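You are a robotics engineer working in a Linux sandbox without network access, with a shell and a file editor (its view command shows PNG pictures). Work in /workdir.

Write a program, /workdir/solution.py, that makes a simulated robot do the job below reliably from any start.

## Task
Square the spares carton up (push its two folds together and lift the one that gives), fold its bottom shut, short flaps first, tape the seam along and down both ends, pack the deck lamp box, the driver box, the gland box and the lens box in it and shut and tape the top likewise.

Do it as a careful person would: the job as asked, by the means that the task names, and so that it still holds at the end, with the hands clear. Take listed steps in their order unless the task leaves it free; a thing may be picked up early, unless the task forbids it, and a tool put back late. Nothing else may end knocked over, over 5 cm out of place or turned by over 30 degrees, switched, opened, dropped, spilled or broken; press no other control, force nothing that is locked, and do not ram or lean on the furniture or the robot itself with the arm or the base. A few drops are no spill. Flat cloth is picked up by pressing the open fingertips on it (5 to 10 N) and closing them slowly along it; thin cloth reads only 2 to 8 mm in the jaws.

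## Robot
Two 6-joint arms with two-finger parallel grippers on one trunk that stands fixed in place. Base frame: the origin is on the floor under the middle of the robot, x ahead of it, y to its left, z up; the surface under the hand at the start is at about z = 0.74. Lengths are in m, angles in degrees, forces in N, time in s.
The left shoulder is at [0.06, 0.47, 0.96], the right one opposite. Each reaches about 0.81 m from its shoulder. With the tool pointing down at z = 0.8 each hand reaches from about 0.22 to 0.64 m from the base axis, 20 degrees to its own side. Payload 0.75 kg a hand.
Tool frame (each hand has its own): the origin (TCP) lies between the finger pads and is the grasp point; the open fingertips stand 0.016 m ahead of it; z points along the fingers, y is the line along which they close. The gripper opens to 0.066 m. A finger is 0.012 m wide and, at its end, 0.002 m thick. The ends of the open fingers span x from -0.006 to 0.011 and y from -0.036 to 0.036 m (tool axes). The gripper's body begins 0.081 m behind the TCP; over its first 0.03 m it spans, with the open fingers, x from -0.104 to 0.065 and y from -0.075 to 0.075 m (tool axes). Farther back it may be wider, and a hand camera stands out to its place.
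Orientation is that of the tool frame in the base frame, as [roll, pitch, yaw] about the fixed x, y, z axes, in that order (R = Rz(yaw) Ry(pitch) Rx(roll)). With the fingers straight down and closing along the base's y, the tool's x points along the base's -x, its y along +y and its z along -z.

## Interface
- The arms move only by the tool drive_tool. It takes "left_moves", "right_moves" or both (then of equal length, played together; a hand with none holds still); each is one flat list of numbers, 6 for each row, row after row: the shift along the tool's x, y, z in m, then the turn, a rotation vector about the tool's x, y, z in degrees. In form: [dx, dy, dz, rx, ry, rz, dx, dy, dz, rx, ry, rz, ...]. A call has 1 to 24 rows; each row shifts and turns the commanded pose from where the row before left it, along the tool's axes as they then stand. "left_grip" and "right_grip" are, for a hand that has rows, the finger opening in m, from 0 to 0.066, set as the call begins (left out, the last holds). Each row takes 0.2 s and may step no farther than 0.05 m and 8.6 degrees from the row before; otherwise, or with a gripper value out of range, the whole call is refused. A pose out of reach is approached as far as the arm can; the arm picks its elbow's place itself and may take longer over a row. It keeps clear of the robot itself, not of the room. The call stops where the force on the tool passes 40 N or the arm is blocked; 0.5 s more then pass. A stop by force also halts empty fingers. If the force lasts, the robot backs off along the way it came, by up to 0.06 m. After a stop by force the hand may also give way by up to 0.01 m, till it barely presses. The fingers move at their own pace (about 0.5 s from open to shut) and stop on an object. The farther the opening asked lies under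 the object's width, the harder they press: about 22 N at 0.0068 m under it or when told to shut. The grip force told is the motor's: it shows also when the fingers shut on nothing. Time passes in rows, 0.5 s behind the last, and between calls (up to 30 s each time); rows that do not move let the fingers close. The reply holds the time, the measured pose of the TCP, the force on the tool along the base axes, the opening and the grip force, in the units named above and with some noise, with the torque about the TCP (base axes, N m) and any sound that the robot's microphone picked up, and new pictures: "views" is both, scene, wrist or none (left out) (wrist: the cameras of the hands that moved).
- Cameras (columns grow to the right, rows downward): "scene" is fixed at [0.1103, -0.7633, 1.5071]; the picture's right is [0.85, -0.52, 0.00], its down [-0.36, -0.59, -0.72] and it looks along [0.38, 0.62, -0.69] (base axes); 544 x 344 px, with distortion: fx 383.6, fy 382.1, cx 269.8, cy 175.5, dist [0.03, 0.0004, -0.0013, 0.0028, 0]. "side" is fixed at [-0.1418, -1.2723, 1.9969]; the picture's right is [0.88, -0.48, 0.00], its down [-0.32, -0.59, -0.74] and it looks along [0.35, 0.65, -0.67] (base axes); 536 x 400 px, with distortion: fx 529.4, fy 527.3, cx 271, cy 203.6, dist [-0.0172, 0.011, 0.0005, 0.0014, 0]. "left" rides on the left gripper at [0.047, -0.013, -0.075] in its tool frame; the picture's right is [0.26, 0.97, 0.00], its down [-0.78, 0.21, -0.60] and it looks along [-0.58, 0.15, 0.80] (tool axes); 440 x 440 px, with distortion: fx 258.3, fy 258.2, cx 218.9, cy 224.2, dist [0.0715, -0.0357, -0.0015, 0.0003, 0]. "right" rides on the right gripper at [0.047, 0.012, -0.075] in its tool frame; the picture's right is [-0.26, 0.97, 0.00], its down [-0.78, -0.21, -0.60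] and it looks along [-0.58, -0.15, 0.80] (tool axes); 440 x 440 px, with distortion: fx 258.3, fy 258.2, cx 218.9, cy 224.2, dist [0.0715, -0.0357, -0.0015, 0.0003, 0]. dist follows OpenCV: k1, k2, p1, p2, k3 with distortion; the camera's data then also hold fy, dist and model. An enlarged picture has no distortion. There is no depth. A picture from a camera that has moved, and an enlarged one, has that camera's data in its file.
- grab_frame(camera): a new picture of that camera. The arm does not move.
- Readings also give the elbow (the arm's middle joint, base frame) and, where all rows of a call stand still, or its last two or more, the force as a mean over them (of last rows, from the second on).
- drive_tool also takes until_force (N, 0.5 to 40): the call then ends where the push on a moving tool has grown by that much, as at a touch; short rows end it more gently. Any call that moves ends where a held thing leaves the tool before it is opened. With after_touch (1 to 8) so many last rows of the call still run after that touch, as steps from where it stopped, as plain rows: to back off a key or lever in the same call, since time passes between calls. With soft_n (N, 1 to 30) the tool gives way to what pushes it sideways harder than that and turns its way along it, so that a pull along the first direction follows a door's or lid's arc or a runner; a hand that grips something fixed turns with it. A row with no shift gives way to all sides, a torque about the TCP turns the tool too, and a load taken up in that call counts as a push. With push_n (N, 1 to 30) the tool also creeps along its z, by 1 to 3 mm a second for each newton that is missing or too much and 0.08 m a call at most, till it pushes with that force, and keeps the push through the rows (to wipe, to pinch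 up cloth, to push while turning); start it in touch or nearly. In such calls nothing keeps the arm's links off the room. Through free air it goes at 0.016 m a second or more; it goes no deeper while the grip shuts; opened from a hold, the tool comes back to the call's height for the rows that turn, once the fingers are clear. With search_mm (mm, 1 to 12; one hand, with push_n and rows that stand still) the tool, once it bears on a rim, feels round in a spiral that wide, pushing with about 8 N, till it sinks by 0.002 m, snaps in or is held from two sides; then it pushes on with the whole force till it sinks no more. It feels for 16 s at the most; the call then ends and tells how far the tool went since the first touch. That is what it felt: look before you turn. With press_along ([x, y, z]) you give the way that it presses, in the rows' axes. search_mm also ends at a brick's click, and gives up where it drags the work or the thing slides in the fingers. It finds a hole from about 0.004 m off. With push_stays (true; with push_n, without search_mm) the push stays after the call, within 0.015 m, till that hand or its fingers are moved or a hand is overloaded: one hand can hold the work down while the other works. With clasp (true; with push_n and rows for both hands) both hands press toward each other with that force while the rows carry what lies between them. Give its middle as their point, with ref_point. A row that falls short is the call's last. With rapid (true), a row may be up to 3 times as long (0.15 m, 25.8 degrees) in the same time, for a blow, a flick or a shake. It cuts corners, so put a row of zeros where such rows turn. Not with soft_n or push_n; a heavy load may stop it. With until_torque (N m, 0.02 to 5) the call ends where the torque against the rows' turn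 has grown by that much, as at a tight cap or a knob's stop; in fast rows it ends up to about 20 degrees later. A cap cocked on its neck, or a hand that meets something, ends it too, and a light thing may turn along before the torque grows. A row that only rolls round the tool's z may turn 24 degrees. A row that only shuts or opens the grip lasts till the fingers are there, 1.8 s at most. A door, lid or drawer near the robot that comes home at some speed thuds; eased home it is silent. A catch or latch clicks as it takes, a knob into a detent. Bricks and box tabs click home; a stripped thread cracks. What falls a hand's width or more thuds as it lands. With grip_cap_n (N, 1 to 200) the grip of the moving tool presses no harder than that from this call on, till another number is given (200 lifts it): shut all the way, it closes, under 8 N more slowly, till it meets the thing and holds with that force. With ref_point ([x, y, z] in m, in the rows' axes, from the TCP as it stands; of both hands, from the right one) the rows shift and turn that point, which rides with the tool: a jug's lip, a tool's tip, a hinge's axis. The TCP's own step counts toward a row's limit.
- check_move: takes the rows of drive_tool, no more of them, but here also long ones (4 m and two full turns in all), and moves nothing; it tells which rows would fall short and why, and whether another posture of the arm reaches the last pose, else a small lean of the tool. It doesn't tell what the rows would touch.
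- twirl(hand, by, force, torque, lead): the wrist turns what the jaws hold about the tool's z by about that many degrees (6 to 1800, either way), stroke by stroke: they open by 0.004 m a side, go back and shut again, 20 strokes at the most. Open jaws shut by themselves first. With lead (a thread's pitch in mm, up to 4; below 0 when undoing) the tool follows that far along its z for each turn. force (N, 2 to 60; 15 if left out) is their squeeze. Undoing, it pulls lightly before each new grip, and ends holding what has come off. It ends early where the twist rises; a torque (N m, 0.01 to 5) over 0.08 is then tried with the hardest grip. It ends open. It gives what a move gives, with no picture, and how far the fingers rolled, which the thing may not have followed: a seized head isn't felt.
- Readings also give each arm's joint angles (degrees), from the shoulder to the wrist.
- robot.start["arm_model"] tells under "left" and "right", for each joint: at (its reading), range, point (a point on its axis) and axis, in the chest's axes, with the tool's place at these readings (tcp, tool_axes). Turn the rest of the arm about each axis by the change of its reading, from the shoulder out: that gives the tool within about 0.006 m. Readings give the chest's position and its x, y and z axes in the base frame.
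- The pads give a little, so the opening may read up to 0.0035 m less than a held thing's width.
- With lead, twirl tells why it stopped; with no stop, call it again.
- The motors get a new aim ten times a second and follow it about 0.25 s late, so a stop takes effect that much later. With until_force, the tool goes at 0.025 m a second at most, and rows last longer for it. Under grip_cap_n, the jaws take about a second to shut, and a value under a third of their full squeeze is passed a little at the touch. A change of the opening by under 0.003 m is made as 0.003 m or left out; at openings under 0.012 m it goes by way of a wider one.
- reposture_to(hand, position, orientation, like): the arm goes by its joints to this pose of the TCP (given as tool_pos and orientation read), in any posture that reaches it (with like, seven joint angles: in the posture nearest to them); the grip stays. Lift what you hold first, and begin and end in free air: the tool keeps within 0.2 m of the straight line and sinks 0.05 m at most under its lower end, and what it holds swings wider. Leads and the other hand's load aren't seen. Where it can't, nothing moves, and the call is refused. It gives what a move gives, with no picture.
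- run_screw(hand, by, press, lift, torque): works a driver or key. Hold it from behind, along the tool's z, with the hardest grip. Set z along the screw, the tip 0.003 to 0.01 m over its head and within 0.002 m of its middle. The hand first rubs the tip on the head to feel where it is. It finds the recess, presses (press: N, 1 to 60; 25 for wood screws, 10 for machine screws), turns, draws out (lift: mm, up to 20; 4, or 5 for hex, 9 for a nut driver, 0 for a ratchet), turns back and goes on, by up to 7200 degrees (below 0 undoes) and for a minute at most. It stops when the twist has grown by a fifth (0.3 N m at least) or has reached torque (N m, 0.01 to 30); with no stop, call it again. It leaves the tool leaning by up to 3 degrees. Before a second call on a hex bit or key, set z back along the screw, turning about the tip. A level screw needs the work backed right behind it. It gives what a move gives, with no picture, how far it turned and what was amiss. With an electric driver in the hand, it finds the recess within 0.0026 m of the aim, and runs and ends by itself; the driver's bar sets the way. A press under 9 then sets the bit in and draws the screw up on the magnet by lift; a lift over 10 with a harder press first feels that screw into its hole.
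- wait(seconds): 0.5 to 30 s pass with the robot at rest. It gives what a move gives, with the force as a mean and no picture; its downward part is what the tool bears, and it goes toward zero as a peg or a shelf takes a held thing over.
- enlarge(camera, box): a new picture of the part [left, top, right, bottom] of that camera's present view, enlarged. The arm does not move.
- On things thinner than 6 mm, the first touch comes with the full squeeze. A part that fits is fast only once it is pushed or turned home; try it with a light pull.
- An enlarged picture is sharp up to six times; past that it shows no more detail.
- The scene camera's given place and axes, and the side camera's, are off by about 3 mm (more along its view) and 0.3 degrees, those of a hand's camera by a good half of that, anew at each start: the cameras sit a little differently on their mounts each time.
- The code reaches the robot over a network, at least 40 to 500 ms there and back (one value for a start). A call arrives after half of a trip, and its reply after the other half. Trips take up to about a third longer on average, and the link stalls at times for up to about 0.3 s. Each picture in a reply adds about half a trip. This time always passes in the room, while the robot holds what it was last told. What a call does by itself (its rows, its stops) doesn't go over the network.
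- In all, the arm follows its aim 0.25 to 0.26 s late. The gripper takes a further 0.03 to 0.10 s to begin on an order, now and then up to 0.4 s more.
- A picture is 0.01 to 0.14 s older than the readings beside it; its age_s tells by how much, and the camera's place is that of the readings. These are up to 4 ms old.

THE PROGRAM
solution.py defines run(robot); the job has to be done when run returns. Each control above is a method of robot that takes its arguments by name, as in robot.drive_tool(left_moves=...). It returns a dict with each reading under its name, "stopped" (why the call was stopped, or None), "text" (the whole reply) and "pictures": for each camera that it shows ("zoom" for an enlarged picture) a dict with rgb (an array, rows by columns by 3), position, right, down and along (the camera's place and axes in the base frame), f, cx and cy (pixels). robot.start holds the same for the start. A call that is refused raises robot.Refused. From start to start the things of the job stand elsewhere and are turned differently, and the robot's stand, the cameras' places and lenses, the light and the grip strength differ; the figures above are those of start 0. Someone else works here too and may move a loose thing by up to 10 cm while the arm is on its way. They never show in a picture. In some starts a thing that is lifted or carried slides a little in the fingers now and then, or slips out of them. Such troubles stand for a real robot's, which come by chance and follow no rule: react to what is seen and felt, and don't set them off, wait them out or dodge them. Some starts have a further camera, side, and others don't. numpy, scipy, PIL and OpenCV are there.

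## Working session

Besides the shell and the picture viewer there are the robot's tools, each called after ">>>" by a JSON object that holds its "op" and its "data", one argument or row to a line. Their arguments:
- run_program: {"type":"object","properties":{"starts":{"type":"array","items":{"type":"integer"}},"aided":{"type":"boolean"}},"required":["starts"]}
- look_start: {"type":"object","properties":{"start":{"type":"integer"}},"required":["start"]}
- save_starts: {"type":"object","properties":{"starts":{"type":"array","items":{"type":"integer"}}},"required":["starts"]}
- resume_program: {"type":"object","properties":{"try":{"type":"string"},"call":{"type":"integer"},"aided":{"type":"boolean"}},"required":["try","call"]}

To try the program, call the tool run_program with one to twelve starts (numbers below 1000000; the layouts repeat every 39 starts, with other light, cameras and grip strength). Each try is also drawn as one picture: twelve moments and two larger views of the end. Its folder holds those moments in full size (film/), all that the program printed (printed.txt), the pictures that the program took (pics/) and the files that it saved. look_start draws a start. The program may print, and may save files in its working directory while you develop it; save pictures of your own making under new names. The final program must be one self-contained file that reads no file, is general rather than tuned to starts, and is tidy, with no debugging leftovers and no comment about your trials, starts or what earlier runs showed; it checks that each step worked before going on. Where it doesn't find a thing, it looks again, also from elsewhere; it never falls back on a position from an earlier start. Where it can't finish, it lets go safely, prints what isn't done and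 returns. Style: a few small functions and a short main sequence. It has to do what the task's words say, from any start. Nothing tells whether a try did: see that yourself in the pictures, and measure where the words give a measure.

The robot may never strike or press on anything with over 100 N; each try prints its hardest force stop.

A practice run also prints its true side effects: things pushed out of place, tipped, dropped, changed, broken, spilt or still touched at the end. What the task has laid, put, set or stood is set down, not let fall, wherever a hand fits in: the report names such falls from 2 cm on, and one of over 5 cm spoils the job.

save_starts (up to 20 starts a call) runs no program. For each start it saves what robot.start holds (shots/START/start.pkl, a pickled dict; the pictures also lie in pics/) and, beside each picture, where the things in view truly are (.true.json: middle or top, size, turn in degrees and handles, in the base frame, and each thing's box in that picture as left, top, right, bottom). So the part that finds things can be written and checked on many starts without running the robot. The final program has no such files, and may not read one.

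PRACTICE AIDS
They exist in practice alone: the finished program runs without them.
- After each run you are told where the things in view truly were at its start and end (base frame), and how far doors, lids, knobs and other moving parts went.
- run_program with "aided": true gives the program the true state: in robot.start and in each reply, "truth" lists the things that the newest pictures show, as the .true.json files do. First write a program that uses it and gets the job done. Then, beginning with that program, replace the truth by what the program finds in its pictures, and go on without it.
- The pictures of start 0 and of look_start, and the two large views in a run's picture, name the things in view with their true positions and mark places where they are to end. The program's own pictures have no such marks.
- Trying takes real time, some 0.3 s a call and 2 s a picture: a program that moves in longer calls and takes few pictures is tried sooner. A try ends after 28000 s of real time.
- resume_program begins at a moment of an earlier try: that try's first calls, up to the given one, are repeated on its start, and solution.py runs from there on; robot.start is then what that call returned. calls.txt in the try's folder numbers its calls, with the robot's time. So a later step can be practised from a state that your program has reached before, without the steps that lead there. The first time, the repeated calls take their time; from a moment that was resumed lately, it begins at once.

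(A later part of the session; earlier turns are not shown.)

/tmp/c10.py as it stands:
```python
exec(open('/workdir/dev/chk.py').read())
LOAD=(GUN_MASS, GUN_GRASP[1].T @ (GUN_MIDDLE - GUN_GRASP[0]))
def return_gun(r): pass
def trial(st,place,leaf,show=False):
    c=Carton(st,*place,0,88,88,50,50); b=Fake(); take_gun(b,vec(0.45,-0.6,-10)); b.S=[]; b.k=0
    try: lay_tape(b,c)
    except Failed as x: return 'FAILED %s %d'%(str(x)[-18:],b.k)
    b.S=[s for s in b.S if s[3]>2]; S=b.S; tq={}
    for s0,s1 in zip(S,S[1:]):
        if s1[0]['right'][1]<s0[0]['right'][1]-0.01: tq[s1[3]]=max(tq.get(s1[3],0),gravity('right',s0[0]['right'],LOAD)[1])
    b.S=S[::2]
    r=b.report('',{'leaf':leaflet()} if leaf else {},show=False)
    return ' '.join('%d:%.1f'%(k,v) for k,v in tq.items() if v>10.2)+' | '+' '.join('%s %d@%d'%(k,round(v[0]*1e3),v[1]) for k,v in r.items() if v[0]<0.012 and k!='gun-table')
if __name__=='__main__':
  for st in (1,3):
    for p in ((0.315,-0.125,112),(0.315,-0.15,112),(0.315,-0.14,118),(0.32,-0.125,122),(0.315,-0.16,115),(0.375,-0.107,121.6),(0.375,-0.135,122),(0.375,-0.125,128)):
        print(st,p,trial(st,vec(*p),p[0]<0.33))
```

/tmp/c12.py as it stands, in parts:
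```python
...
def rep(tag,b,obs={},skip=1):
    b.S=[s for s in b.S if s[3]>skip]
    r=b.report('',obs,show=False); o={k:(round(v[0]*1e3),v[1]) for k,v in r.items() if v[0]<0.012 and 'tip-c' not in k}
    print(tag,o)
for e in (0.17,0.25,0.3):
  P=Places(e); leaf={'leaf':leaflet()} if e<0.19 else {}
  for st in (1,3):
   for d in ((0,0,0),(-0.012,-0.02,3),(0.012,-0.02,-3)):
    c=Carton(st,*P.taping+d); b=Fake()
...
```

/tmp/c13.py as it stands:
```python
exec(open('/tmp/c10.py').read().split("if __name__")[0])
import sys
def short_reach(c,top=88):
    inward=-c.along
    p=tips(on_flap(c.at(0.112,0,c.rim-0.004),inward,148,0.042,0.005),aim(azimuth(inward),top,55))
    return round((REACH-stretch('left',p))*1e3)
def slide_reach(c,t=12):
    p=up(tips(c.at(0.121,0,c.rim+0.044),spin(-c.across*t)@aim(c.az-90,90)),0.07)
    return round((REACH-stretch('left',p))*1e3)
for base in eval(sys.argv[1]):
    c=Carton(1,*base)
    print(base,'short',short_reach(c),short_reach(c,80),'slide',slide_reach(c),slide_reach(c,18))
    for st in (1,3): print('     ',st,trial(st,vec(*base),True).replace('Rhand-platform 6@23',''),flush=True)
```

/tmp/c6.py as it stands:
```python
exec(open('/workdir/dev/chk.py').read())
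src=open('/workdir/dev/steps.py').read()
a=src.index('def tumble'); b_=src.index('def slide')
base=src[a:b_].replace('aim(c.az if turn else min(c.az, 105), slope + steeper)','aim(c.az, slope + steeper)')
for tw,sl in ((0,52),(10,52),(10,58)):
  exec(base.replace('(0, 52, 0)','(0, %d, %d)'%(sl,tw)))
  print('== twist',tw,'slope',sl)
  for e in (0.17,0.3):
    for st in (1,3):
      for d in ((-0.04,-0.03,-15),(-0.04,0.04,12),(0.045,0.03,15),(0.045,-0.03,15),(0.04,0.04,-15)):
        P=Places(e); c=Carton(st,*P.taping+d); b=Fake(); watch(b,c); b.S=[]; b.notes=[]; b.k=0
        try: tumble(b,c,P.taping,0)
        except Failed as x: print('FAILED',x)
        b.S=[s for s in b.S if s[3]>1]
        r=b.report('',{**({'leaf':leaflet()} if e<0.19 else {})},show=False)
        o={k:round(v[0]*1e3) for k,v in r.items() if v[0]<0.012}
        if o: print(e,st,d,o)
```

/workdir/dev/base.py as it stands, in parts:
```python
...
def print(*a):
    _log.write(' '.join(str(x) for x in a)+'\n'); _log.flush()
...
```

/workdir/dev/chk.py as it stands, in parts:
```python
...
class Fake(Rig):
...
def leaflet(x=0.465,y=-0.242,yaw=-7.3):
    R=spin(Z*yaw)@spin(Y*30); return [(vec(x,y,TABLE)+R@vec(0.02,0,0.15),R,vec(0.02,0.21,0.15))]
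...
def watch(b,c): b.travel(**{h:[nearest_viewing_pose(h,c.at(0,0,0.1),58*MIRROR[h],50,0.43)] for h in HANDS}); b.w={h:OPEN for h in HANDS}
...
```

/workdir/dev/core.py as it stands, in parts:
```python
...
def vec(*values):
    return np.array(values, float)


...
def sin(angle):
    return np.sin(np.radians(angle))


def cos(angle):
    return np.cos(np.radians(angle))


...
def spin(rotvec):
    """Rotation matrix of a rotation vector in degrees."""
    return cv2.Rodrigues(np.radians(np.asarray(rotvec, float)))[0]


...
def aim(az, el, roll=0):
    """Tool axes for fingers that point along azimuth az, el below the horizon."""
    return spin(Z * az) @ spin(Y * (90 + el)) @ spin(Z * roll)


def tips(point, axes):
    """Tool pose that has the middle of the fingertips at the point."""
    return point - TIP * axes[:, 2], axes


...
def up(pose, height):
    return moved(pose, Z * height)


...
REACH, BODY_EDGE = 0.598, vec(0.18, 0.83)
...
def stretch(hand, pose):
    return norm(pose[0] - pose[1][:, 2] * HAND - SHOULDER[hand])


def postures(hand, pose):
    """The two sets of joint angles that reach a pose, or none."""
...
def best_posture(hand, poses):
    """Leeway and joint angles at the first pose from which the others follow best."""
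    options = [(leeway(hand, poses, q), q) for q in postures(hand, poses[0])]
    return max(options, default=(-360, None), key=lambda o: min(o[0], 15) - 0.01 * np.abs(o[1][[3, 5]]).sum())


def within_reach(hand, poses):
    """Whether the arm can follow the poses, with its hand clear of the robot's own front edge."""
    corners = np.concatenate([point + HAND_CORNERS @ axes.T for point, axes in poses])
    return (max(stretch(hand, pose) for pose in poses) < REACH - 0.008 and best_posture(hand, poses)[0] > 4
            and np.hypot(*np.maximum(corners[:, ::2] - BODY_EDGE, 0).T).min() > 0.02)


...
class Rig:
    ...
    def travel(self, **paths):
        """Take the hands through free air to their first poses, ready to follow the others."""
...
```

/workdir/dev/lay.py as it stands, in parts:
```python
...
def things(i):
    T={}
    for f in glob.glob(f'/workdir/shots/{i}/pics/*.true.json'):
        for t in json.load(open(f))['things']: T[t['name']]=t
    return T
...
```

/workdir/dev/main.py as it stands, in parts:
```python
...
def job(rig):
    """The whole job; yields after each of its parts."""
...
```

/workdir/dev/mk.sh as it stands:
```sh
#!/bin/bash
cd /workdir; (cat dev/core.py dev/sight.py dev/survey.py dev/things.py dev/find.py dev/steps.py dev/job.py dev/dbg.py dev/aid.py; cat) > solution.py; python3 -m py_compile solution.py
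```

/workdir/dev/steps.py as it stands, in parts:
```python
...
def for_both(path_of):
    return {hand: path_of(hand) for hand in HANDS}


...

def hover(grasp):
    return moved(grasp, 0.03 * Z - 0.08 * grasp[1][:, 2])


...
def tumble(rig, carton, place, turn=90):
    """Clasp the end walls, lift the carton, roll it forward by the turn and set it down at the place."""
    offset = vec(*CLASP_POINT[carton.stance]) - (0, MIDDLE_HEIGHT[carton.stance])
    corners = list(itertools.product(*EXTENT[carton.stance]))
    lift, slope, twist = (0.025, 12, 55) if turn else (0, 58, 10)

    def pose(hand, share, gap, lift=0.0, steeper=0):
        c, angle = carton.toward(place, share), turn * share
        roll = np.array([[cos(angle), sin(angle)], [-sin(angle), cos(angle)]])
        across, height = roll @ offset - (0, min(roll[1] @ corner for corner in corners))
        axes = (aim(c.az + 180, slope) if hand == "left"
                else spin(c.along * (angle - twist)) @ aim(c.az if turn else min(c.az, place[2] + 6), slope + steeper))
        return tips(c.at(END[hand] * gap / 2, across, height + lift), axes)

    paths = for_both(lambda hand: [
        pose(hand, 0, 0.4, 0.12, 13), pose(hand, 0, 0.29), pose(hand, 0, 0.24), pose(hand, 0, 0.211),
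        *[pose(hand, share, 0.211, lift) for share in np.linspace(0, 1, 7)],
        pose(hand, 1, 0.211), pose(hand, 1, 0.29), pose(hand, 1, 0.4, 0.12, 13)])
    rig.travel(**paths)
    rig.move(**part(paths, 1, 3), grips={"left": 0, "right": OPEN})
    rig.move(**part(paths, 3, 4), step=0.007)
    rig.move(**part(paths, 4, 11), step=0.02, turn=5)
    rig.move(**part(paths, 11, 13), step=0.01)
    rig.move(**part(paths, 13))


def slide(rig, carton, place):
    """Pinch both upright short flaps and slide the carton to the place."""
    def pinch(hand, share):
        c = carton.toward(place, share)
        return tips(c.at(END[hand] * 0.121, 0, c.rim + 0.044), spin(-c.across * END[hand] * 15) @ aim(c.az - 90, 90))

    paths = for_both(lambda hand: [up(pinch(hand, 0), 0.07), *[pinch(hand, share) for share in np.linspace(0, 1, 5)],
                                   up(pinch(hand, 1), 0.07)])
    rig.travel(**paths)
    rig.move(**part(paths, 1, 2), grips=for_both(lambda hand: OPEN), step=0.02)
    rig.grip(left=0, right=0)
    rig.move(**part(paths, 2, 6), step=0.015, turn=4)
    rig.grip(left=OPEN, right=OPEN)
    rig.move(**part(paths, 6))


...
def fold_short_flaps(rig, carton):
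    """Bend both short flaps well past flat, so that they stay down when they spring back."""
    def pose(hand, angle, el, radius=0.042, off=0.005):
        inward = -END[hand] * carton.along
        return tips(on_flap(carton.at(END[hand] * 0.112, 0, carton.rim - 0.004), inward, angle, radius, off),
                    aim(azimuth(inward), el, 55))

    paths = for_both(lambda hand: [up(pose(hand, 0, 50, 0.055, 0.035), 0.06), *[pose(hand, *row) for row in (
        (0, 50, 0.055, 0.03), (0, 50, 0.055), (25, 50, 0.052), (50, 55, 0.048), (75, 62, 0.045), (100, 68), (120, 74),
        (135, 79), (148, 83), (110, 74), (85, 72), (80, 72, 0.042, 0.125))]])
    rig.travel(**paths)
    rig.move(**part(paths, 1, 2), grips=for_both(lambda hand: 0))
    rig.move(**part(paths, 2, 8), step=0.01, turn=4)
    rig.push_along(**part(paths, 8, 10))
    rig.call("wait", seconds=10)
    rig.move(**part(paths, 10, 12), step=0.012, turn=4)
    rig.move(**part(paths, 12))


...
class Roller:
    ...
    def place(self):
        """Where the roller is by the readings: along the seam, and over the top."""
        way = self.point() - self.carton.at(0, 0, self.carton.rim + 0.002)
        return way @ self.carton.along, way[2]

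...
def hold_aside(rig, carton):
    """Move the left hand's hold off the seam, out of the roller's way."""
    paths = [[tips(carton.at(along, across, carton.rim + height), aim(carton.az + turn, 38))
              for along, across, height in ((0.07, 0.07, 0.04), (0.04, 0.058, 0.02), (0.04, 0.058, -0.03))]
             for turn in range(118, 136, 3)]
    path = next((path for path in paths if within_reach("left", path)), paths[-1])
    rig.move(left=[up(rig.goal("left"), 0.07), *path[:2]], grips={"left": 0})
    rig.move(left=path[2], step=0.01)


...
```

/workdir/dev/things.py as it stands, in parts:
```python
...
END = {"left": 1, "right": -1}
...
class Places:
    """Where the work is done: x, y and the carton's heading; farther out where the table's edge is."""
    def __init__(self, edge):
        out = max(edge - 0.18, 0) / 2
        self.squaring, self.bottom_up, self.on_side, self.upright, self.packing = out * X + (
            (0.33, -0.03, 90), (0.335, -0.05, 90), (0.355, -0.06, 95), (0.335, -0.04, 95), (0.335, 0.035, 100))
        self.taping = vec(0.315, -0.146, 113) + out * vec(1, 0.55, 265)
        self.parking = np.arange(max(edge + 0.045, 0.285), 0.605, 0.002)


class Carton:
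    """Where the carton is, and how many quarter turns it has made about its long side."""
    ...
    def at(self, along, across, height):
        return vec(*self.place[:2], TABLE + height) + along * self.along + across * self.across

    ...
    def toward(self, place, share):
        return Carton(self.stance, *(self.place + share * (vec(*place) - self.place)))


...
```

```bash
cd /workdir/dev; python3 - <<'E'
s=open('things.py').read()
s=s.replace("vec(0.315, -0.146, 113) + out * vec(1, 0.55, 265)","vec(0.315, -0.146, 113) + out * vec(1, 0.3, 165)")
open('things.py','w').write(s)
s=open('steps.py').read()
s=s.replace('''def hover(grasp):''','''def first_reached(hand, paths):
    return next((path for path in paths if within_reach(hand, path)), paths[-1])


def hover(grasp):''',1)
a=s.index('def slide'); b=s.index('    rig.travel(**paths)',a)
s=s[:a]+'''def slide(rig, carton, place):
    """Pinch both upright short flaps and slide the carton to the place."""
    def path(hand, lean):
        way = [tips(c.at(END[hand] * 0.121, 0, c.rim + 0.044), spin(-c.across * END[hand] * lean) @ aim(c.az - 90, 90))
               for c in (carton.toward(place, share) for share in np.linspace(0, 1, 5))]
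        return [up(way[0], 0.07), *way, up(way[-1], 0.07)]

    paths = for_both(lambda hand: first_reached(hand, [path(hand, lean) for lean in (12, 18, 24)]))
'''+s[b:]
a=s.index('    paths = for_both(lambda hand: [up(pose(hand, 0, 50, 0.055, 0.035)'); b=s.index('    rig.travel(**paths)',a)
s=s[:a]+'''    def path(hand, steepest):
        rows = ((0, 50, 0.055, 0.03), (0, 50, 0.055), (25, 50, 0.052), (50, 55, 0.048), (75, 62, 0.045), (100, 68),
                (120, 74), (135, 82), (148, 88), (110, 74), (85, 70), (80, 58, 0.042, 0.125))
        return [up(pose(hand, 0, 50, 0.055, 0.035), 0.06),
                *[pose(hand, angle, min(el, steepest), *point) for angle, el, *point in rows]]

    paths = for_both(lambda hand: first_reached(hand, [path(hand, steepest) for steepest in (88, 83, 78, 73)]))
'''+s[b:]
s=s.replace('''    paths = [[tips(carton.at(along, across, carton.rim + height), aim(carton.az + turn, 38))
              for along, across, height in ((0.07, 0.07, 0.04), (0.04, 0.058, 0.02), (0.04, 0.058, -0.03))]
             for turn in range(118, 136, 3)]
    path = next((path for path in paths if within_reach("left", path)), paths[-1])
''','''    points = [carton.at(along, across, carton.rim + height)
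              for along, across, height in ((0.07, 0.07, 0.04), (0.04, 0.058, 0.02), (0.04, 0.058, -0.03))]
    path = first_reached("left", [[tips(point, aim(carton.az + turn, 38)) for point in points] for turn in range(118, 136, 3)])
''')
open('steps.py','w').write(s)
E
python3 /tmp/c12.py | grep -v "watch {}$" | grep -v "  [a-z ]* {}$" | grep -v "left az"; grep -n "def fold_short" -A22 steps.py
```

```text
    short {'l reach': (9, 5)}
    long left {'l joint': (9, 3)}
    tumble {'Lhand-platform': (8, 3)}
    slide {'l reach': (10, 6)}
    short {'l reach': (8, 4)}
    long right {'l joint': (9, 2)}
    long left {'l joint': (12, 2)}
    tumble {'Lhand-platform': (-6, 3), 'r joint': (11, 2)}
FAILED a place is out of the left arm's reach
    long right {'l joint': (12, 3), 'l reach': (7, 2)}
    long left {'l reach': (9, 2)}
    long left {'l joint': (10, 2)}
    tumble {'r joint': (10, 3)}
    long right {'l joint': (10, 2)}
    tumble {'Lhand-platform': (-1, 3), 'r joint': (7, 3)}
    short {'l reach': (11, 4)}
FAILED a place is out of the left arm's reach
    short {'l joint': (11, 4), 'l reach': (8, 4)}
    long right {'l joint': (8, 2)}
    long left {'l joint': (11, 2)}
    tumble {'r joint': (6, 3)}
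    long right {'l joint': (12, 2)}
    tumble {'Lhand-platform': (6, 3), 'r joint': (3, 3)}
FAILED a place is out of the left arm's reach
    short {'l joint': (12, 5), 'l reach': (11, 5)}
148:def fold_short_flaps(rig, carton):
149-    """Bend both short flaps well past flat, so that they stay down when they spring back."""
150-    def pose(hand, angle, el, radius=0.042, off=0.005):
151-        inward = -END[hand] * carton.along
152-        return tips(on_flap(carton.at(END[hand] * 0.112, 0, carton.rim - 0.004), inward, angle, radius, off),
153-                    aim(azimuth(inward), el, 55))
154-
155-    def path(hand, steepest):
156-        rows = ((0, 50, 0.055, 0.03), (0, 50, 0.055), (25, 50, 0.052), (50, 55, 0.048), (75, 62, 0.045), (100, 68),
157-                (120, 74), (135, 82), (148, 88), (110, 74), (85, 70), (80, 58, 0.042, 0.125))
158-        return [up(pose(hand, 0, 50, 0.055, 0.035), 0.06),
159-                *[pose(hand, angle, min(el, steepest), *point) for angle, el, *point in rows]]
160-
161-    paths = for_both(lambda hand: first_reached(hand, [path(hand, steepest) for steepest in (88, 83, 78, 73)]))
162-    rig.travel(**paths)
163-    rig.move(**part(paths, 1, 2), grips=for_both(lambda hand: 0))
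164-    rig.move(**part(paths, 2, 8), step=0.01, turn=4)
165-    rig.push_along(**part(paths, 8, 10))
166-    rig.call("wait", seconds=10)
167-    rig.move(**part(paths, 10, 12), step=0.012, turn=4)
168-    rig.move(**part(paths, 12))
169-
170-
```

```bash
cd /workdir/dev; sed -i 's/pose(hand, 0, 0.4, 0.12, 13), pose(hand, 0, 0.29), pose/pose(hand, 0, 0.4, 0.12, 13), pose(hand, 0, 0.28, 0.015), pose/' steps.py
sed -i 's/for d in ((0,0,0),(-0.012,-0.02,3),(0.012,-0.02,-3))/for d in ((0,-0.024,0),(-0.012,-0.02,3),(0.01,-0.016,0),(0,-0.016,2.5),(0.014,0,0))/' /tmp/c12.py;  python3 /tmp/c12.py | grep -v "  [a-z ]* {}$" | grep -v "left az" | tr '\n' ' ' | sed 's/ \(0\.[0-9]* [13] (\)/\n\1/g; s/  */ /g'
```

```text
0.17 1 (0, -0.024, 0) watch {} long right {'l joint': (12, 3), 'l reach': (6, 13)} long left {'l reach': (11, 13)} tumble {'r joint': (12, 2)}
0.17 1 (-0.012, -0.02, 3) watch {} slide {'l reach': (10, 6)} short {'l reach': (8, 4)} long right {'l joint': (9, 2)} long left {'l joint': (12, 2)} tumble {'Lhand-platform': (-2, 3), 'r joint': (11, 2)}
0.17 1 (0.01, -0.016, 0) watch {} long right {'l joint': (11, 3), 'l reach': (5, 13)} long left {'l reach': (11, 13)}
0.17 1 (0, -0.016, 2.5) watch {} slide {'l reach': (10, 6)} short {'l reach': (8, 4)} long right {'l joint': (10, 2)} tumble {'Lhand-platform': (9, 3), 'r joint': (11, 2)}
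0.17 1 (0.014, 0, 0) watch {} long left {'l joint': (10, 3)}
0.17 3 (0, -0.024, 0) watch {}
0.17 3 (-0.012, -0.02, 3) watch {}
0.17 3 (0.01, -0.016, 0) watch {}
0.17 3 (0, -0.016, 2.5) watch {}
0.17 3 (0.014, 0, 0) watch {}
0.25 1 (0, -0.024, 0) watch {} short {'l reach': (12, 4)} tumble {'r joint': (8, 3)}
0.25 1 (-0.012, -0.02, 3) watch {} long right {'l joint': (10, 2)} tumble {'Lhand-platform': (10, 3), 'r joint': (7, 3)}
0.25 1 (0.01, -0.016, 0) watch {} long right {'l joint': (12, 2), 'l reach': (11, 13)} tumble {'r joint': (8, 3)}
0.25 1 (0, -0.016, 2.5) watch {} long right {'l joint': (11, 2)} tumble {'r joint': (7, 3)}
0.25 1 (0.014, 0, 0) watch {} long right {'l joint': (9, 2)} long left {'l joint': (11, 2)} tumble {'r joint': (9, 3)}
0.25 3 (0, -0.024, 0) watch {} short {'l joint': (11, 4), 'l reach': (10, 4)}
0.25 3 (-0.012, -0.02, 3) watch {}
0.25 3 (0.01, -0.016, 0) watch {}
0.25 3 (0, -0.016, 2.5) watch {}
0.25 3 (0.014, 0, 0) watch {} short {'l joint': (11, 5), 'l reach': (10, 5)}
0.3 1 (0, -0.024, 0) watch {} tumble {'r joint': (4, 3)}
0.3 1 (-0.012, -0.02, 3) watch {} long right {'l joint': (12, 2)} tumble {'r joint': (3, 3)}
0.3 1 (0.01, -0.016, 0) watch {} short {'l reach': (10, 4)} tumble {'r joint': (4, 3)}
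0.3 1 (0, -0.016, 2.5) watch {} long right {'l joint': (12, 2)} tumble {'r joint': (3, 3)}
0.3 1 (0.014, 0, 0) watch {} slide {'l reach': (9, 6)} long right {'l joint': (10, 2)} tumble {'r joint': (5, 3)}
0.3 3 (0, -0.024, 0) watch {}
0.3 3 (-0.012, -0.02, 3) watch {}
0.3 3 (0.01, -0.016, 0) watch {}
0.3 3 (0, -0.016, 2.5) watch {} short {'l reach': (12, 4)}
0.3 3 (0.014, 0, 0) watch {} 
```

```bash
cd /workdir/dev; python3 - <<'E'
s=open('steps.py').read()
s=s.replace("lift, slope, twist = (0.025, 12, 55) if turn else (0, 58, 10)","lift, slope, twist, widest = (0.025, 12, 55, 119) if turn else (0, 58, 10, place[2] + 6)")
s=s.replace("aim(c.az if turn else min(c.az, place[2] + 6), slope + steeper)","aim(min(c.az, widest), slope + steeper)")
open('steps.py','w').write(s)
E
cat > /tmp/c14.py <<'E'
exec(open('/tmp/c12.py').read().split('for e in')[0])
for e in (0.17,0.25,0.3):
  P=Places(e); leaf={'leaf':leaflet()} if e<0.19 else {}
  for d in ((0,0,0),(0,-0.03,6),(0.015,-0.03,5),(-0.01,0,5),(0.02,-0.03,-5),(0,0.03,0)):
    c=Carton(1,*P.taping+d); b=Fake()
    try: watch(b,c); b.S=[]; b.k=0; tumble(b,c,P.on_side); rep('%s %s tumble'%(e,d),b,leaf)
    except Failed as x: print('FAILED',x)
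E
python3 /tmp/c14.py
```

```text
0.17 (0, 0, 0) tumble {}
0.17 (0, -0.03, 6) tumble {'Lhand-platform': (-1, 3), 'r joint': (8, 2)}
0.17 (0.015, -0.03, 5) tumble {'r joint': (8, 2)}
0.17 (-0.01, 0, 5) tumble {'Lhand-platform': (-3, 3), 'r joint': (12, 3)}
0.17 (0.02, -0.03, -5) tumble {}
0.17 (0, 0.03, 0) tumble {}
0.25 (0, 0, 0) tumble {'r joint': (10, 3)}
0.25 (0, -0.03, 6) tumble {'Lhand-platform': (12, 3), 'r joint': (2, 3)}
0.25 (0.015, -0.03, 5) tumble {'r joint': (2, 3)}
0.25 (-0.01, 0, 5) tumble {'Lhand-platform': (5, 3), 'r joint': (6, 3)}
0.25 (0.02, -0.03, -5) tumble {'r joint': (10, 3)}
0.25 (0, 0.03, 0) tumble {}
0.3 (0, 0, 0) tumble {'r joint': (6, 3)}
0.3 (0, -0.03, 6) tumble {'r joint': (-2, 3)}
0.3 (0.015, -0.03, 5) tumble {'r joint': (-2, 3)}
0.3 (-0.01, 0, 5) tumble {'r joint': (2, 3)}
0.3 (0.02, -0.03, -5) tumble {'r joint': (6, 3)}
0.3 (0, 0.03, 0) tumble {'r joint': (8, 3)}
```

```bash
cd /workdir/dev; cat > /tmp/c15.py <<'E'
exec(open('/tmp/c12.py').read().split('for e in')[0])
P=Places(0.3)
for d in ((0,0,0),(0,-0.03,6)):
    c=Carton(1,*P.taping+d); b=Fake()
    watch(b,c); b.S=[]; b.k=0; tumble(b,c,P.on_side)
    for s in b.S[::3]: print(s[3],s[0]['right'].round())
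E
python3 /tmp/c15.py | head -40
```

```text
1 [ 33. -18. 103.   6. 103. -28.]
1 [ 33. -18. 103.   6. 103. -28.]
1 [ 33. -18. 103.   6. 103. -28.]
1 [ 33. -18. 103.   6. 103. -28.]
1 [ 33. -18. 103.   6. 103. -28.]
1 [ 33. -18. 103.   6. 103. -28.]
1 [ 33. -18. 103.   6. 103. -28.]
1 [ 33. -18. 103.   6. 103. -28.]
1 [ 33. -18. 103.   6. 103. -28.]
2 [ 31. -16. 103.   2.  97. -27.]
2 [ 28. -12. 102.  -7.  79. -25.]
2 [ 25.  -8. 101. -17.  62. -22.]
2 [ 22.  -3. 100. -27.  44. -20.]
2 [ 18.   1.  98. -37.  27. -17.]
2 [ 15.   5.  97. -47.   9. -15.]
2 [ 12.  10.  96. -57.  -8. -12.]
2 [  9.  14.  95. -67. -26. -10.]
2 [  5.  18.  94. -77. -44.  -7.]
2 [  2.  22.  93. -87. -61.  -5.]
2 [ -1.  27.  92. -97. -79.  -3.]
2 [  -4.   31.   90. -107.  -96.   -0.]
3 [   1.   43.   90. -106.  -98.  -11.]
4 [   6.   49.   92. -104.  -97.  -17.]
5 [   7.   46.   93. -103.  -96.  -16.]
5 [   7.   42.   95. -104.  -94.   -6.]
5 [   8.   39.   96. -105.  -92.    7.]
5 [   9.   37.   97. -105.  -89.   20.]
5 [  10.   36.   98. -104.  -87.   31.]
5 [  10.   37.   99. -102.  -85.   41.]
5 [  11.   38.  100. -101.  -84.   51.]
5 [ 12.  41. 101. -98. -82.  59.]
5 [ 13.  44. 101. -95. -81.  67.]
6 [ 13.  48. 100. -94. -81.  68.]
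6 [ 11.  49. 100. -96. -82.  67.]
7 [   6.   43.  101. -103.  -84.   71.]
7 [   3.   30.   96. -116.  -91.   88.]
1 [ 27. -21. 106.   5. 103. -34.]
1 [ 27. -21. 106.   5. 103. -34.]
1 [ 27. -21. 106.   5. 103. -34.]
1 [ 27. -21. 106.   5. 103. -34.]
```

```bash
cd /workdir/dev; python3 - <<'E'
s=open('steps.py').read()
s=s.replace('''def first_reached(hand, paths):
    return next((path for path in paths if within_reach(hand, path)), paths[-1])
''','''def first_reached(hand, paths):
    """The first of the paths that the arm follows with room to spare, else the one that comes nearest to that."""
    return max(paths, key=lambda path: min(0, best_posture(hand, path)[0] - 4,
                                           *[1000 * (REACH - stretch(hand, pose)) - 8 for pose in path]))
''',1)
a=s.index('    lift, slope, twist, widest'); b=s.index('    rig.travel(**paths)',a)
s=s[:a]+'''    lift, slope, twist = (0.025, 12, 55) if turn else (0, 58, 10)

    def pose(hand, widest, share, gap, lift=0.0, steeper=0):
        c, angle = carton.toward(place, share), turn * share
        roll = np.array([[cos(angle), sin(angle)], [-sin(angle), cos(angle)]])
        across, height = roll @ offset - (0, min(roll[1] @ corner for corner in corners))
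        axes = (aim(c.az + 180, slope) if hand == "left"
                else spin(c.along * (angle - twist)) @ aim(min(c.az, place[2] + widest), slope + steeper))
        return tips(c.at(END[hand] * gap / 2, across, height + lift), axes)

    rows = [(0, 0.4, 0.12, 13), (0, 0.28, 0.015), (0, 0.24), (0, 0.211), *[(share, 0.211, lift) for share in np.linspace(0, 1, 7)],
            (1, 0.211), (1, 0.29), (1, 0.4, 0.12, 13)]
    paths = for_both(lambda hand: first_reached(hand, [[pose(hand, widest, *row) for row in rows] for widest in (40, 24, 18, 12, 6)]))
'''+s[b:]
open('steps.py','w').write(s)
E
time python3 /tmp/c14.py; sed -i 's/exec(base.*//; s/^for tw,sl in .*/for tw,sl in ((10,58),):/' /tmp/c6.py; python3 /tmp/c6.py
```

```text
0.17 (0, 0, 0) tumble {}
0.17 (0, -0.03, 6) tumble {'Lhand-platform': (-1, 3), 'r joint': (8, 2)}
0.17 (0.015, -0.03, 5) tumble {'r joint': (8, 2)}
0.17 (-0.01, 0, 5) tumble {'Lhand-platform': (-3, 3), 'r joint': (12, 3)}
0.17 (0.02, -0.03, -5) tumble {}
0.17 (0, 0.03, 0) tumble {}
0.25 (0, 0, 0) tumble {'r joint': (10, 3)}
0.25 (0, -0.03, 6) tumble {'Lhand-platform': (12, 3), 'r joint': (3, 3)}
0.25 (0.015, -0.03, 5) tumble {'r joint': (3, 3)}
0.25 (-0.01, 0, 5) tumble {'Lhand-platform': (5, 3), 'r joint': (7, 3)}
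0.25 (0.02, -0.03, -5) tumble {'r joint': (10, 3)}
0.25 (0, 0.03, 0) tumble {}
0.3 (0, 0, 0) tumble {'r joint': (6, 3)}
0.3 (0, -0.03, 6) tumble {'r joint': (-1, 3)}
0.3 (0.015, -0.03, 5) tumble {'r joint': (-1, 3)}
0.3 (-0.01, 0, 5) tumble {'r joint': (3, 3)}
0.3 (0.02, -0.03, -5) tumble {'r joint': (6, 3)}
0.3 (0, 0.03, 0) tumble {'r joint': (8, 3)}
== twist 10 slope 58
0.17 3 (-0.04, 0.04, 12) {'Ltip-platform': 2}
0.17 3 (0.045, -0.03, 15) {'Rhand-leaf': 11}
real	0m12.375s
user	0m12.535s
sys	0m0.033s
```

```bash
cd /workdir/dev; cat > /tmp/c15.py <<'E'
exec(open('/tmp/c12.py').read().split('for e in')[0])
P=Places(0.3)
_fr=first_reached
def first_reached(h,paths):
    if h=='right':
        for p in paths: print(best_posture(h,p), [round(1000*(REACH-stretch(h,x))) for x in p][:4], postures(h,p[1]))
    return _fr(h,paths)
for d in ((0,-0.03,6),):
    c=Carton(1,*P.taping+d); b=Fake()
    watch(b,c); b.S=[]; b.k=0; tumble(b,c,P.on_side)
E
python3 /tmp/c15.py | head -40
```

```text
(np.float64(-1.2018182247830396), array([  -4.829,   38.042,   75.386, -112.59 , -104.413,    3.232])) [85, 88, 98, 106] [array([  1.783,  52.169,  76.695,  66.819, 106.202, 170.538]), array([   1.783,   52.169,   76.695, -113.181, -106.202,   -9.462])]
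(np.float64(-1.707177085032825), array([  -6.138,   37.667,   81.965, -105.471, -102.993,    3.166])) [104, 103, 112, 120] [array([  0.605,  53.416,  81.541,  74.193, 106.707, 169.109]), array([   0.605,   53.416,   81.541, -105.807, -106.707,  -10.891])]
(np.float64(-2.273446588895567), array([  -6.719,   37.457,   86.027, -101.075, -102.299,    2.96 ])) [117, 112, 121, 129] [array([  0.149,  54.237,  84.536,  78.723, 107.273, 168.156]), array([   0.149,   54.237,   84.536, -101.277, -107.273,  -11.844])]
(np.float64(-3.0713183731537015), array([  -7.123,   37.267,   90.112,  -96.586, -101.76 ,    2.665])) [130, 122, 130, 138] [array([ -0.089,  55.11 ,  87.544,  83.328, 108.071, 167.181]), array([  -0.089,   55.11 ,   87.544,  -96.672, -108.071,  -12.819])]
(np.float64(-4.127367964628121), array([  -7.335,   37.102,   94.196,  -91.976, -101.394,    2.311])) [144, 132, 139, 147] [array([ -0.089,  56.033,  90.538,  88.041, 109.127, 166.226]), array([  -0.089,   56.033,   90.538,  -91.959, -109.127,  -13.774])]
```

```bash
cd /workdir/dev; python3 - <<'E'
s=open('steps.py').read()
a=s.index('    def pose(hand, widest, share'); b=s.index('    rig.travel(**paths)',a)
s=s[:a]+'''    def pose(hand, share, gap, lift=0.0, steeper=0):
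        c, angle = carton.toward(place, share), turn * share
        roll = np.array([[cos(angle), sin(angle)], [-sin(angle), cos(angle)]])
        across, height = roll @ offset - (0, min(roll[1] @ corner for corner in corners))
        axes = (aim(c.az + 180, slope) if hand == "left"
                else spin(c.along * (angle - twist)) @ aim(c.az if turn else min(c.az, place[2] + 6), slope + steeper))
        return tips(c.at(END[hand] * gap / 2, across, height + lift), axes)

    paths = for_both(lambda hand: [
        pose(hand, 0, 0.4, 0.12, 13), pose(hand, 0, 0.28, 0.015), pose(hand, 0, 0.24), pose(hand, 0, 0.211),
        *[pose(hand, share, 0.211, lift) for share in np.linspace(0, 1, 7)],
        pose(hand, 1, 0.211), pose(hand, 1, 0.29), pose(hand, 1, 0.4, 0.12, 13)])
'''+s[b:]
open('steps.py','w').write(s)
s=open('things.py').read()
s=s.replace("vec(1, 0.3, 165)","vec(1, 0.38, 165)")
open('things.py','w').write(s)
E
python3 /tmp/c14.py | tail -6; python3 /tmp/c13.py "[(0.375,-0.123,122.9),(0.35,-0.133,118.8)]" | sed 's/[A-Za-z]*-leaf [-0-9@]*//g'; cat survey.py
```

```text
0.3 (0, 0, 0) tumble {'r joint': (6, 3)}
0.3 (0, -0.03, 6) tumble {'r joint': (-1, 3)}
0.3 (0.015, -0.03, 5) tumble {'r joint': (-1, 3)}
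0.3 (-0.01, 0, 5) tumble {'r joint': (3, 3)}
0.3 (0.02, -0.03, -5) tumble {'r joint': (7, 3)}
0.3 (0, 0.03, 0) tumble {'r joint': (9, 3)}
(0.375, -0.123, 122.9) short 3 33 slide 18 40
      1 23:10.4 |   
      3 23:10.6 | l joint 10@20    
(0.35, -0.133, 118.8) short 6 36 slide 21 43
      1 23:10.4 |  
      3 23:10.6 | l joint 8@20    


# ------------------------------------------------------------------ survey

LONG, SHORT, TALL, FLAP = 0.22, 0.15, 0.102, 0.076
ERROR_SIZES = vec(0.9, 0.6, 0.6, 2.7, 2.7, 2.7, 0.005, 0.005, 0.003, 0.0018, 0.0018, 0.0018)


def flat_model(place):
    """The flat carton; its place is that of the middle of its lower long wall."""
    middle, f, u = vec(*place[:2], TABLE), heading(place[2]), heading(place[2] + 90)
    return np.array([panel(middle - half * f + start * u + low * Z, 2 * half * f, length * u + rise * Z)
                     for half, start, low, length, rise in (
                         (0.127, -0.108, 0.002, 0.216, 0), (0.123, -0.036, 0.0105, 0.142, -0.005),
                         (0.127, -0.258, 0.011, 0.216, 0.002), (0.123, -0.256, 0.006, 0.142, -0.005),
                         (0.05, -0.261, 0.007, 0.372, -0.003))])


def flat_middle(place):
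    return vec(*place[:2], TABLE) - 0.075 * heading(place[2] + 90)


def plan(views, images, height, cell, low=(0.05, -0.9), high=(0.8, 0.45)):
    """The images as seen from above on a level, and the places of the cells."""
    places = np.stack(np.meshgrid(*[np.arange(a, b, cell) for a, b in zip(low, high)], TABLE + height), -1)[:, :, 0]
    values = np.array([view.sample(image, places) for view, image in zip(views, images)])
    known = np.isfinite(values).sum(0)
    return np.where(known, np.nansum(values, 0) / np.maximum(known, 1), np.nan), places


def find_patch(seen, places, size, yaws):
    """Middle and turn of the rectangle that best fits what is seen from above."""
    cell = places[0, 1, 0] - places[0, 0, 0]
    half = int(0.8 * max(size) / cell)
    x, y = np.meshgrid(*[np.arange(-half, half + 1) * cell] * 2)
    best = (-np.inf,)
    for yaw in yaws:
        beyond = np.maximum(np.abs(x * cos(yaw) + y * sin(yaw)) - size[0] / 2,
                            np.abs(y * cos(yaw) - x * sin(yaw)) - size[1] / 2)
        kernel = (beyond < 0) * 2.0 - (beyond < 0.2 * min(size))
        score = cv2.filter2D(np.nan_to_num(seen - 0.5), -1, kernel / (beyond < 0).sum())
        best = max(best, (score.max(), *places.reshape(-1, 3)[score.argmax()][:2], yaw))
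    return vec(*best[1:])


def spot_flat(views):
    rough = find_patch(*plan(views, [view.card() for view in views], 0.01, 0.01), (0.25, 0.37), range(-48, 60, 6))
    return rough + 0.075 * heading(rough[2] + 90)


def viewing_pose(hand, target, az, el, roll, distance):
    """Tool pose from which the hand's camera sees the target, above the fingers, from that direction."""
    sight = vec(-0.7, -0.15 * MIRROR[hand], 0.7)
    axes = aim(az, el, roll) @ spin(unit(np.cross(sight, Z)) * np.degrees(np.arccos(unit(sight)[2])))
    return target - axes @ (unit(sight) * distance + vec(0.047, 0.012 * MIRROR[hand], -0.075)), axes


def nearest_viewing_pose(hand, target, az, el, distance):
    """The pose with the most similar view that the arm reaches with ease."""
    def reached(change):
        pose = viewing_pose(hand, target, az + change[0], el + change[1], 0, distance + change[2] / 400)
        return pose if stretch(hand, pose) < REACH - 0.015 and best_posture(hand, [pose])[0] > 5 else None

    changes = sorted(itertools.product(range(-60, 61, 10), range(-24, 13, 6), range(-16, 81, 16)), key=norm)
    for pose in filter(None, map(reached, changes)):
        return pose
    raise Failed(f"a place is out of the {hand} camera's sight")


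def viewpoints(hand, target, count):
    """Poses in free air that see the target with the wrist in the most different postures."""
    options = []
    for turn, el, roll, distance in itertools.product((-50, -25, 0, 25, 50), (42, 58, 75), range(-135, 225, 45),
                                                      (0.36, 0.44, 0.52)):
        pose = viewing_pose(hand, target, azimuth(target - SHOULDER[hand]) + turn, el, roll, distance)
        wrist = pose[0] - HAND * pose[1][:, 2]
        room, q = best_posture(hand, [pose])
        if room > 10 and abs(q[4]) > 20 and min(pose[0][2] + 0.06, wrist[2]) > 0.99 and 0.22 < pose[0][0] < 0.47 > wrist[0]:
            options.append((np.r_[q, distance * 500, el], pose))
    chosen = [min(options, key=lambda o: o[0][6] - o[0][7])]
    while len(chosen) < count:
        chosen.append(max(options, key=lambda o: min(norm((o[0] - c[0])[3:6] * (1, 1.5, 0.7)) for c in chosen)
                          - 0.6 * o[0][6] + o[0][7]))
    return [pose for _, pose in sorted(chosen, key=lambda o: o[0][5])]


def arm_errors(views, place):
    """Errors of both arms, and the flat carton's place, that make the views fitted to it agree."""
    middle, sizes = flat_middle(place), np.concatenate([ERROR_SIZES, ERROR_SIZES, (0.05, 0.05, 10)])
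    seen = [view.camera() for view in views]

    def misfit(x):
        values, parts = x * sizes, [x]
        for view, (eye, axes) in zip(views, seen):
            view.correct(values[:12] if view.hand == "left" else values[12:24])
            turn = view.axes @ axes.T
            error = np.concatenate([turn_of(turn @ spin(-Z * values[26])) / 0.6,
                                    (view.eye + turn @ (middle - eye) - flat_middle(place + values[24:])) / 0.0015])
            parts.append(error / (1 + error @ error / 12) ** 0.25)
        return np.concatenate(parts)

    x = least_squares(misfit, np.zeros(27)).x
    agreeing = np.linalg.norm(misfit(x)[27:].reshape(-1, 6), axis=1) < 5
    return (x * sizes)[:12], (x * sizes)[12:24], place + (x * sizes)[24:], agreeing


def loose_fit(view, place):
    """Fit a view of an uncalibrated hand to the flat carton."""
    view.doubt, image, tries = np.repeat((4, 0.02), 3), view.card(), []
    for guess in (place, spot_flat([view])):
        eye, axes = view.camera(np.zeros(6))
        turn = spin(Z * (place[2] - guess[2]))
        shift = flat_middle(place) + turn @ (eye - flat_middle(guess)) - eye
        view.off = np.concatenate([turn_of(turn), shift])
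        tries.append((fit([view], [image], flat_model, place, np.full(3, 1e-6))[1] - 0.01 * len(tries), view.off))
    quality, view.off = max(tries, key=lambda t: t[0])
    view.doubt = np.repeat((0.5, 0.002), 3)
    return quality


def calibrate(rig):
    """Find the flat carton and, from pictures of it, how far the arms truly are from their readings."""
    for hand in HANDS:
        rig.reposture(hand, HOME[hand])
    for az, el in ((20, 66), (45, 60), (0, 60)):
        rig.reposture("right", viewing_pose("right", vec(0.38, -0.28, TABLE), az, el, 0, 0.47))
        place, views = spot_flat([rig.look("right")]), []
        for hand in ("right", "left"):
            for pose in viewpoints(hand, flat_middle(place), 6):
                rig.reposture(hand, pose)
                views.append(rig.look(hand))
            rig.reposture(hand, HOME[hand])
        good = [view for view in views if loose_fit(view, place) > 0.85]
        *errors, place, agreeing = arm_errors(good, place)
        if all(sum(view.hand == hand for view in itertools.compress(good, agreeing)) >= 4 for hand in HANDS):
            for hand, values in zip(HANDS, errors):
                rig.arms[hand].errors = values
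                rig.arms[hand].reset(rig.reading)
            return place
    raise Failed("the flat carton wasn't found")
```

```bash
cd /workdir/dev; sed -i 's/^\( *rig.shares = shares\)$/\1  # DEV/; s/^\( *view.scores = .*\)$/\1  # DEV/' find.py
cat > head.py <<'E'
"""Square up a flat carton, shut and tape its bottom, pack four boxes in it, shut and tape its top."""
E
cat > mkf.sh <<'E'
#!/bin/bash
cd /workdir; cat dev/head.py dev/core.py dev/sight.py dev/survey.py dev/things.py dev/find.py dev/steps.py dev/job.py dev/main.py | grep -v "# DEV" > solution.py; python3 -m py_compile solution.py; wc -l solution.py
E
chmod +x mkf.sh; ./mkf.sh; cd ..; python3 - <<'E'
import ast,re
src=open('solution.py').read(); t=ast.parse(src)
names=set()
for n in ast.walk(t):
    if isinstance(n,(ast.FunctionDef,ast.ClassDef)): names.add(n.name)
for n in t.body:
    if isinstance(n,ast.Assign):
        for x in ast.walk(n.targets[0]):
            if isinstance(x,ast.Name): names.add(x.id)
print([n for n in names if len(re.findall(r'\b'+n+r'\b',src))<2])
import builtins,symtable
g=set(dir(builtins))|names|{a.asname or a.name for n in t.body if isinstance(n,(ast.Import,ast.ImportFrom)) for a in n.names}
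def walk(s):
    for y in s.get_symbols():
        if y.is_global() and y.is_referenced() and y.get_name() not in g: print('undefined',y.get_name(),s.get_name())
    for c in s.get_children(): walk(c)
walk(symtable.symtable(src,'s','exec'))
print(max(map(len,src.split('\n'))))
E
```

```text
1779 solution.py
['TALL', 'LONG', 'BOTTOM_UP', 'SHORT']
143
```

```bash
cd /workdir/dev; sed -i 's/^LONG, SHORT, TALL, FLAP = 0.22, 0.15, 0.102, 0.076/FLAP = 0.076/' survey.py; ./mkf.sh; cp ../solution.py final_093.py; grep -n "LONG\|SHORT\|TALL" aid.py dbg.py chk.py lab.py
```

```text
1779 solution.py
```

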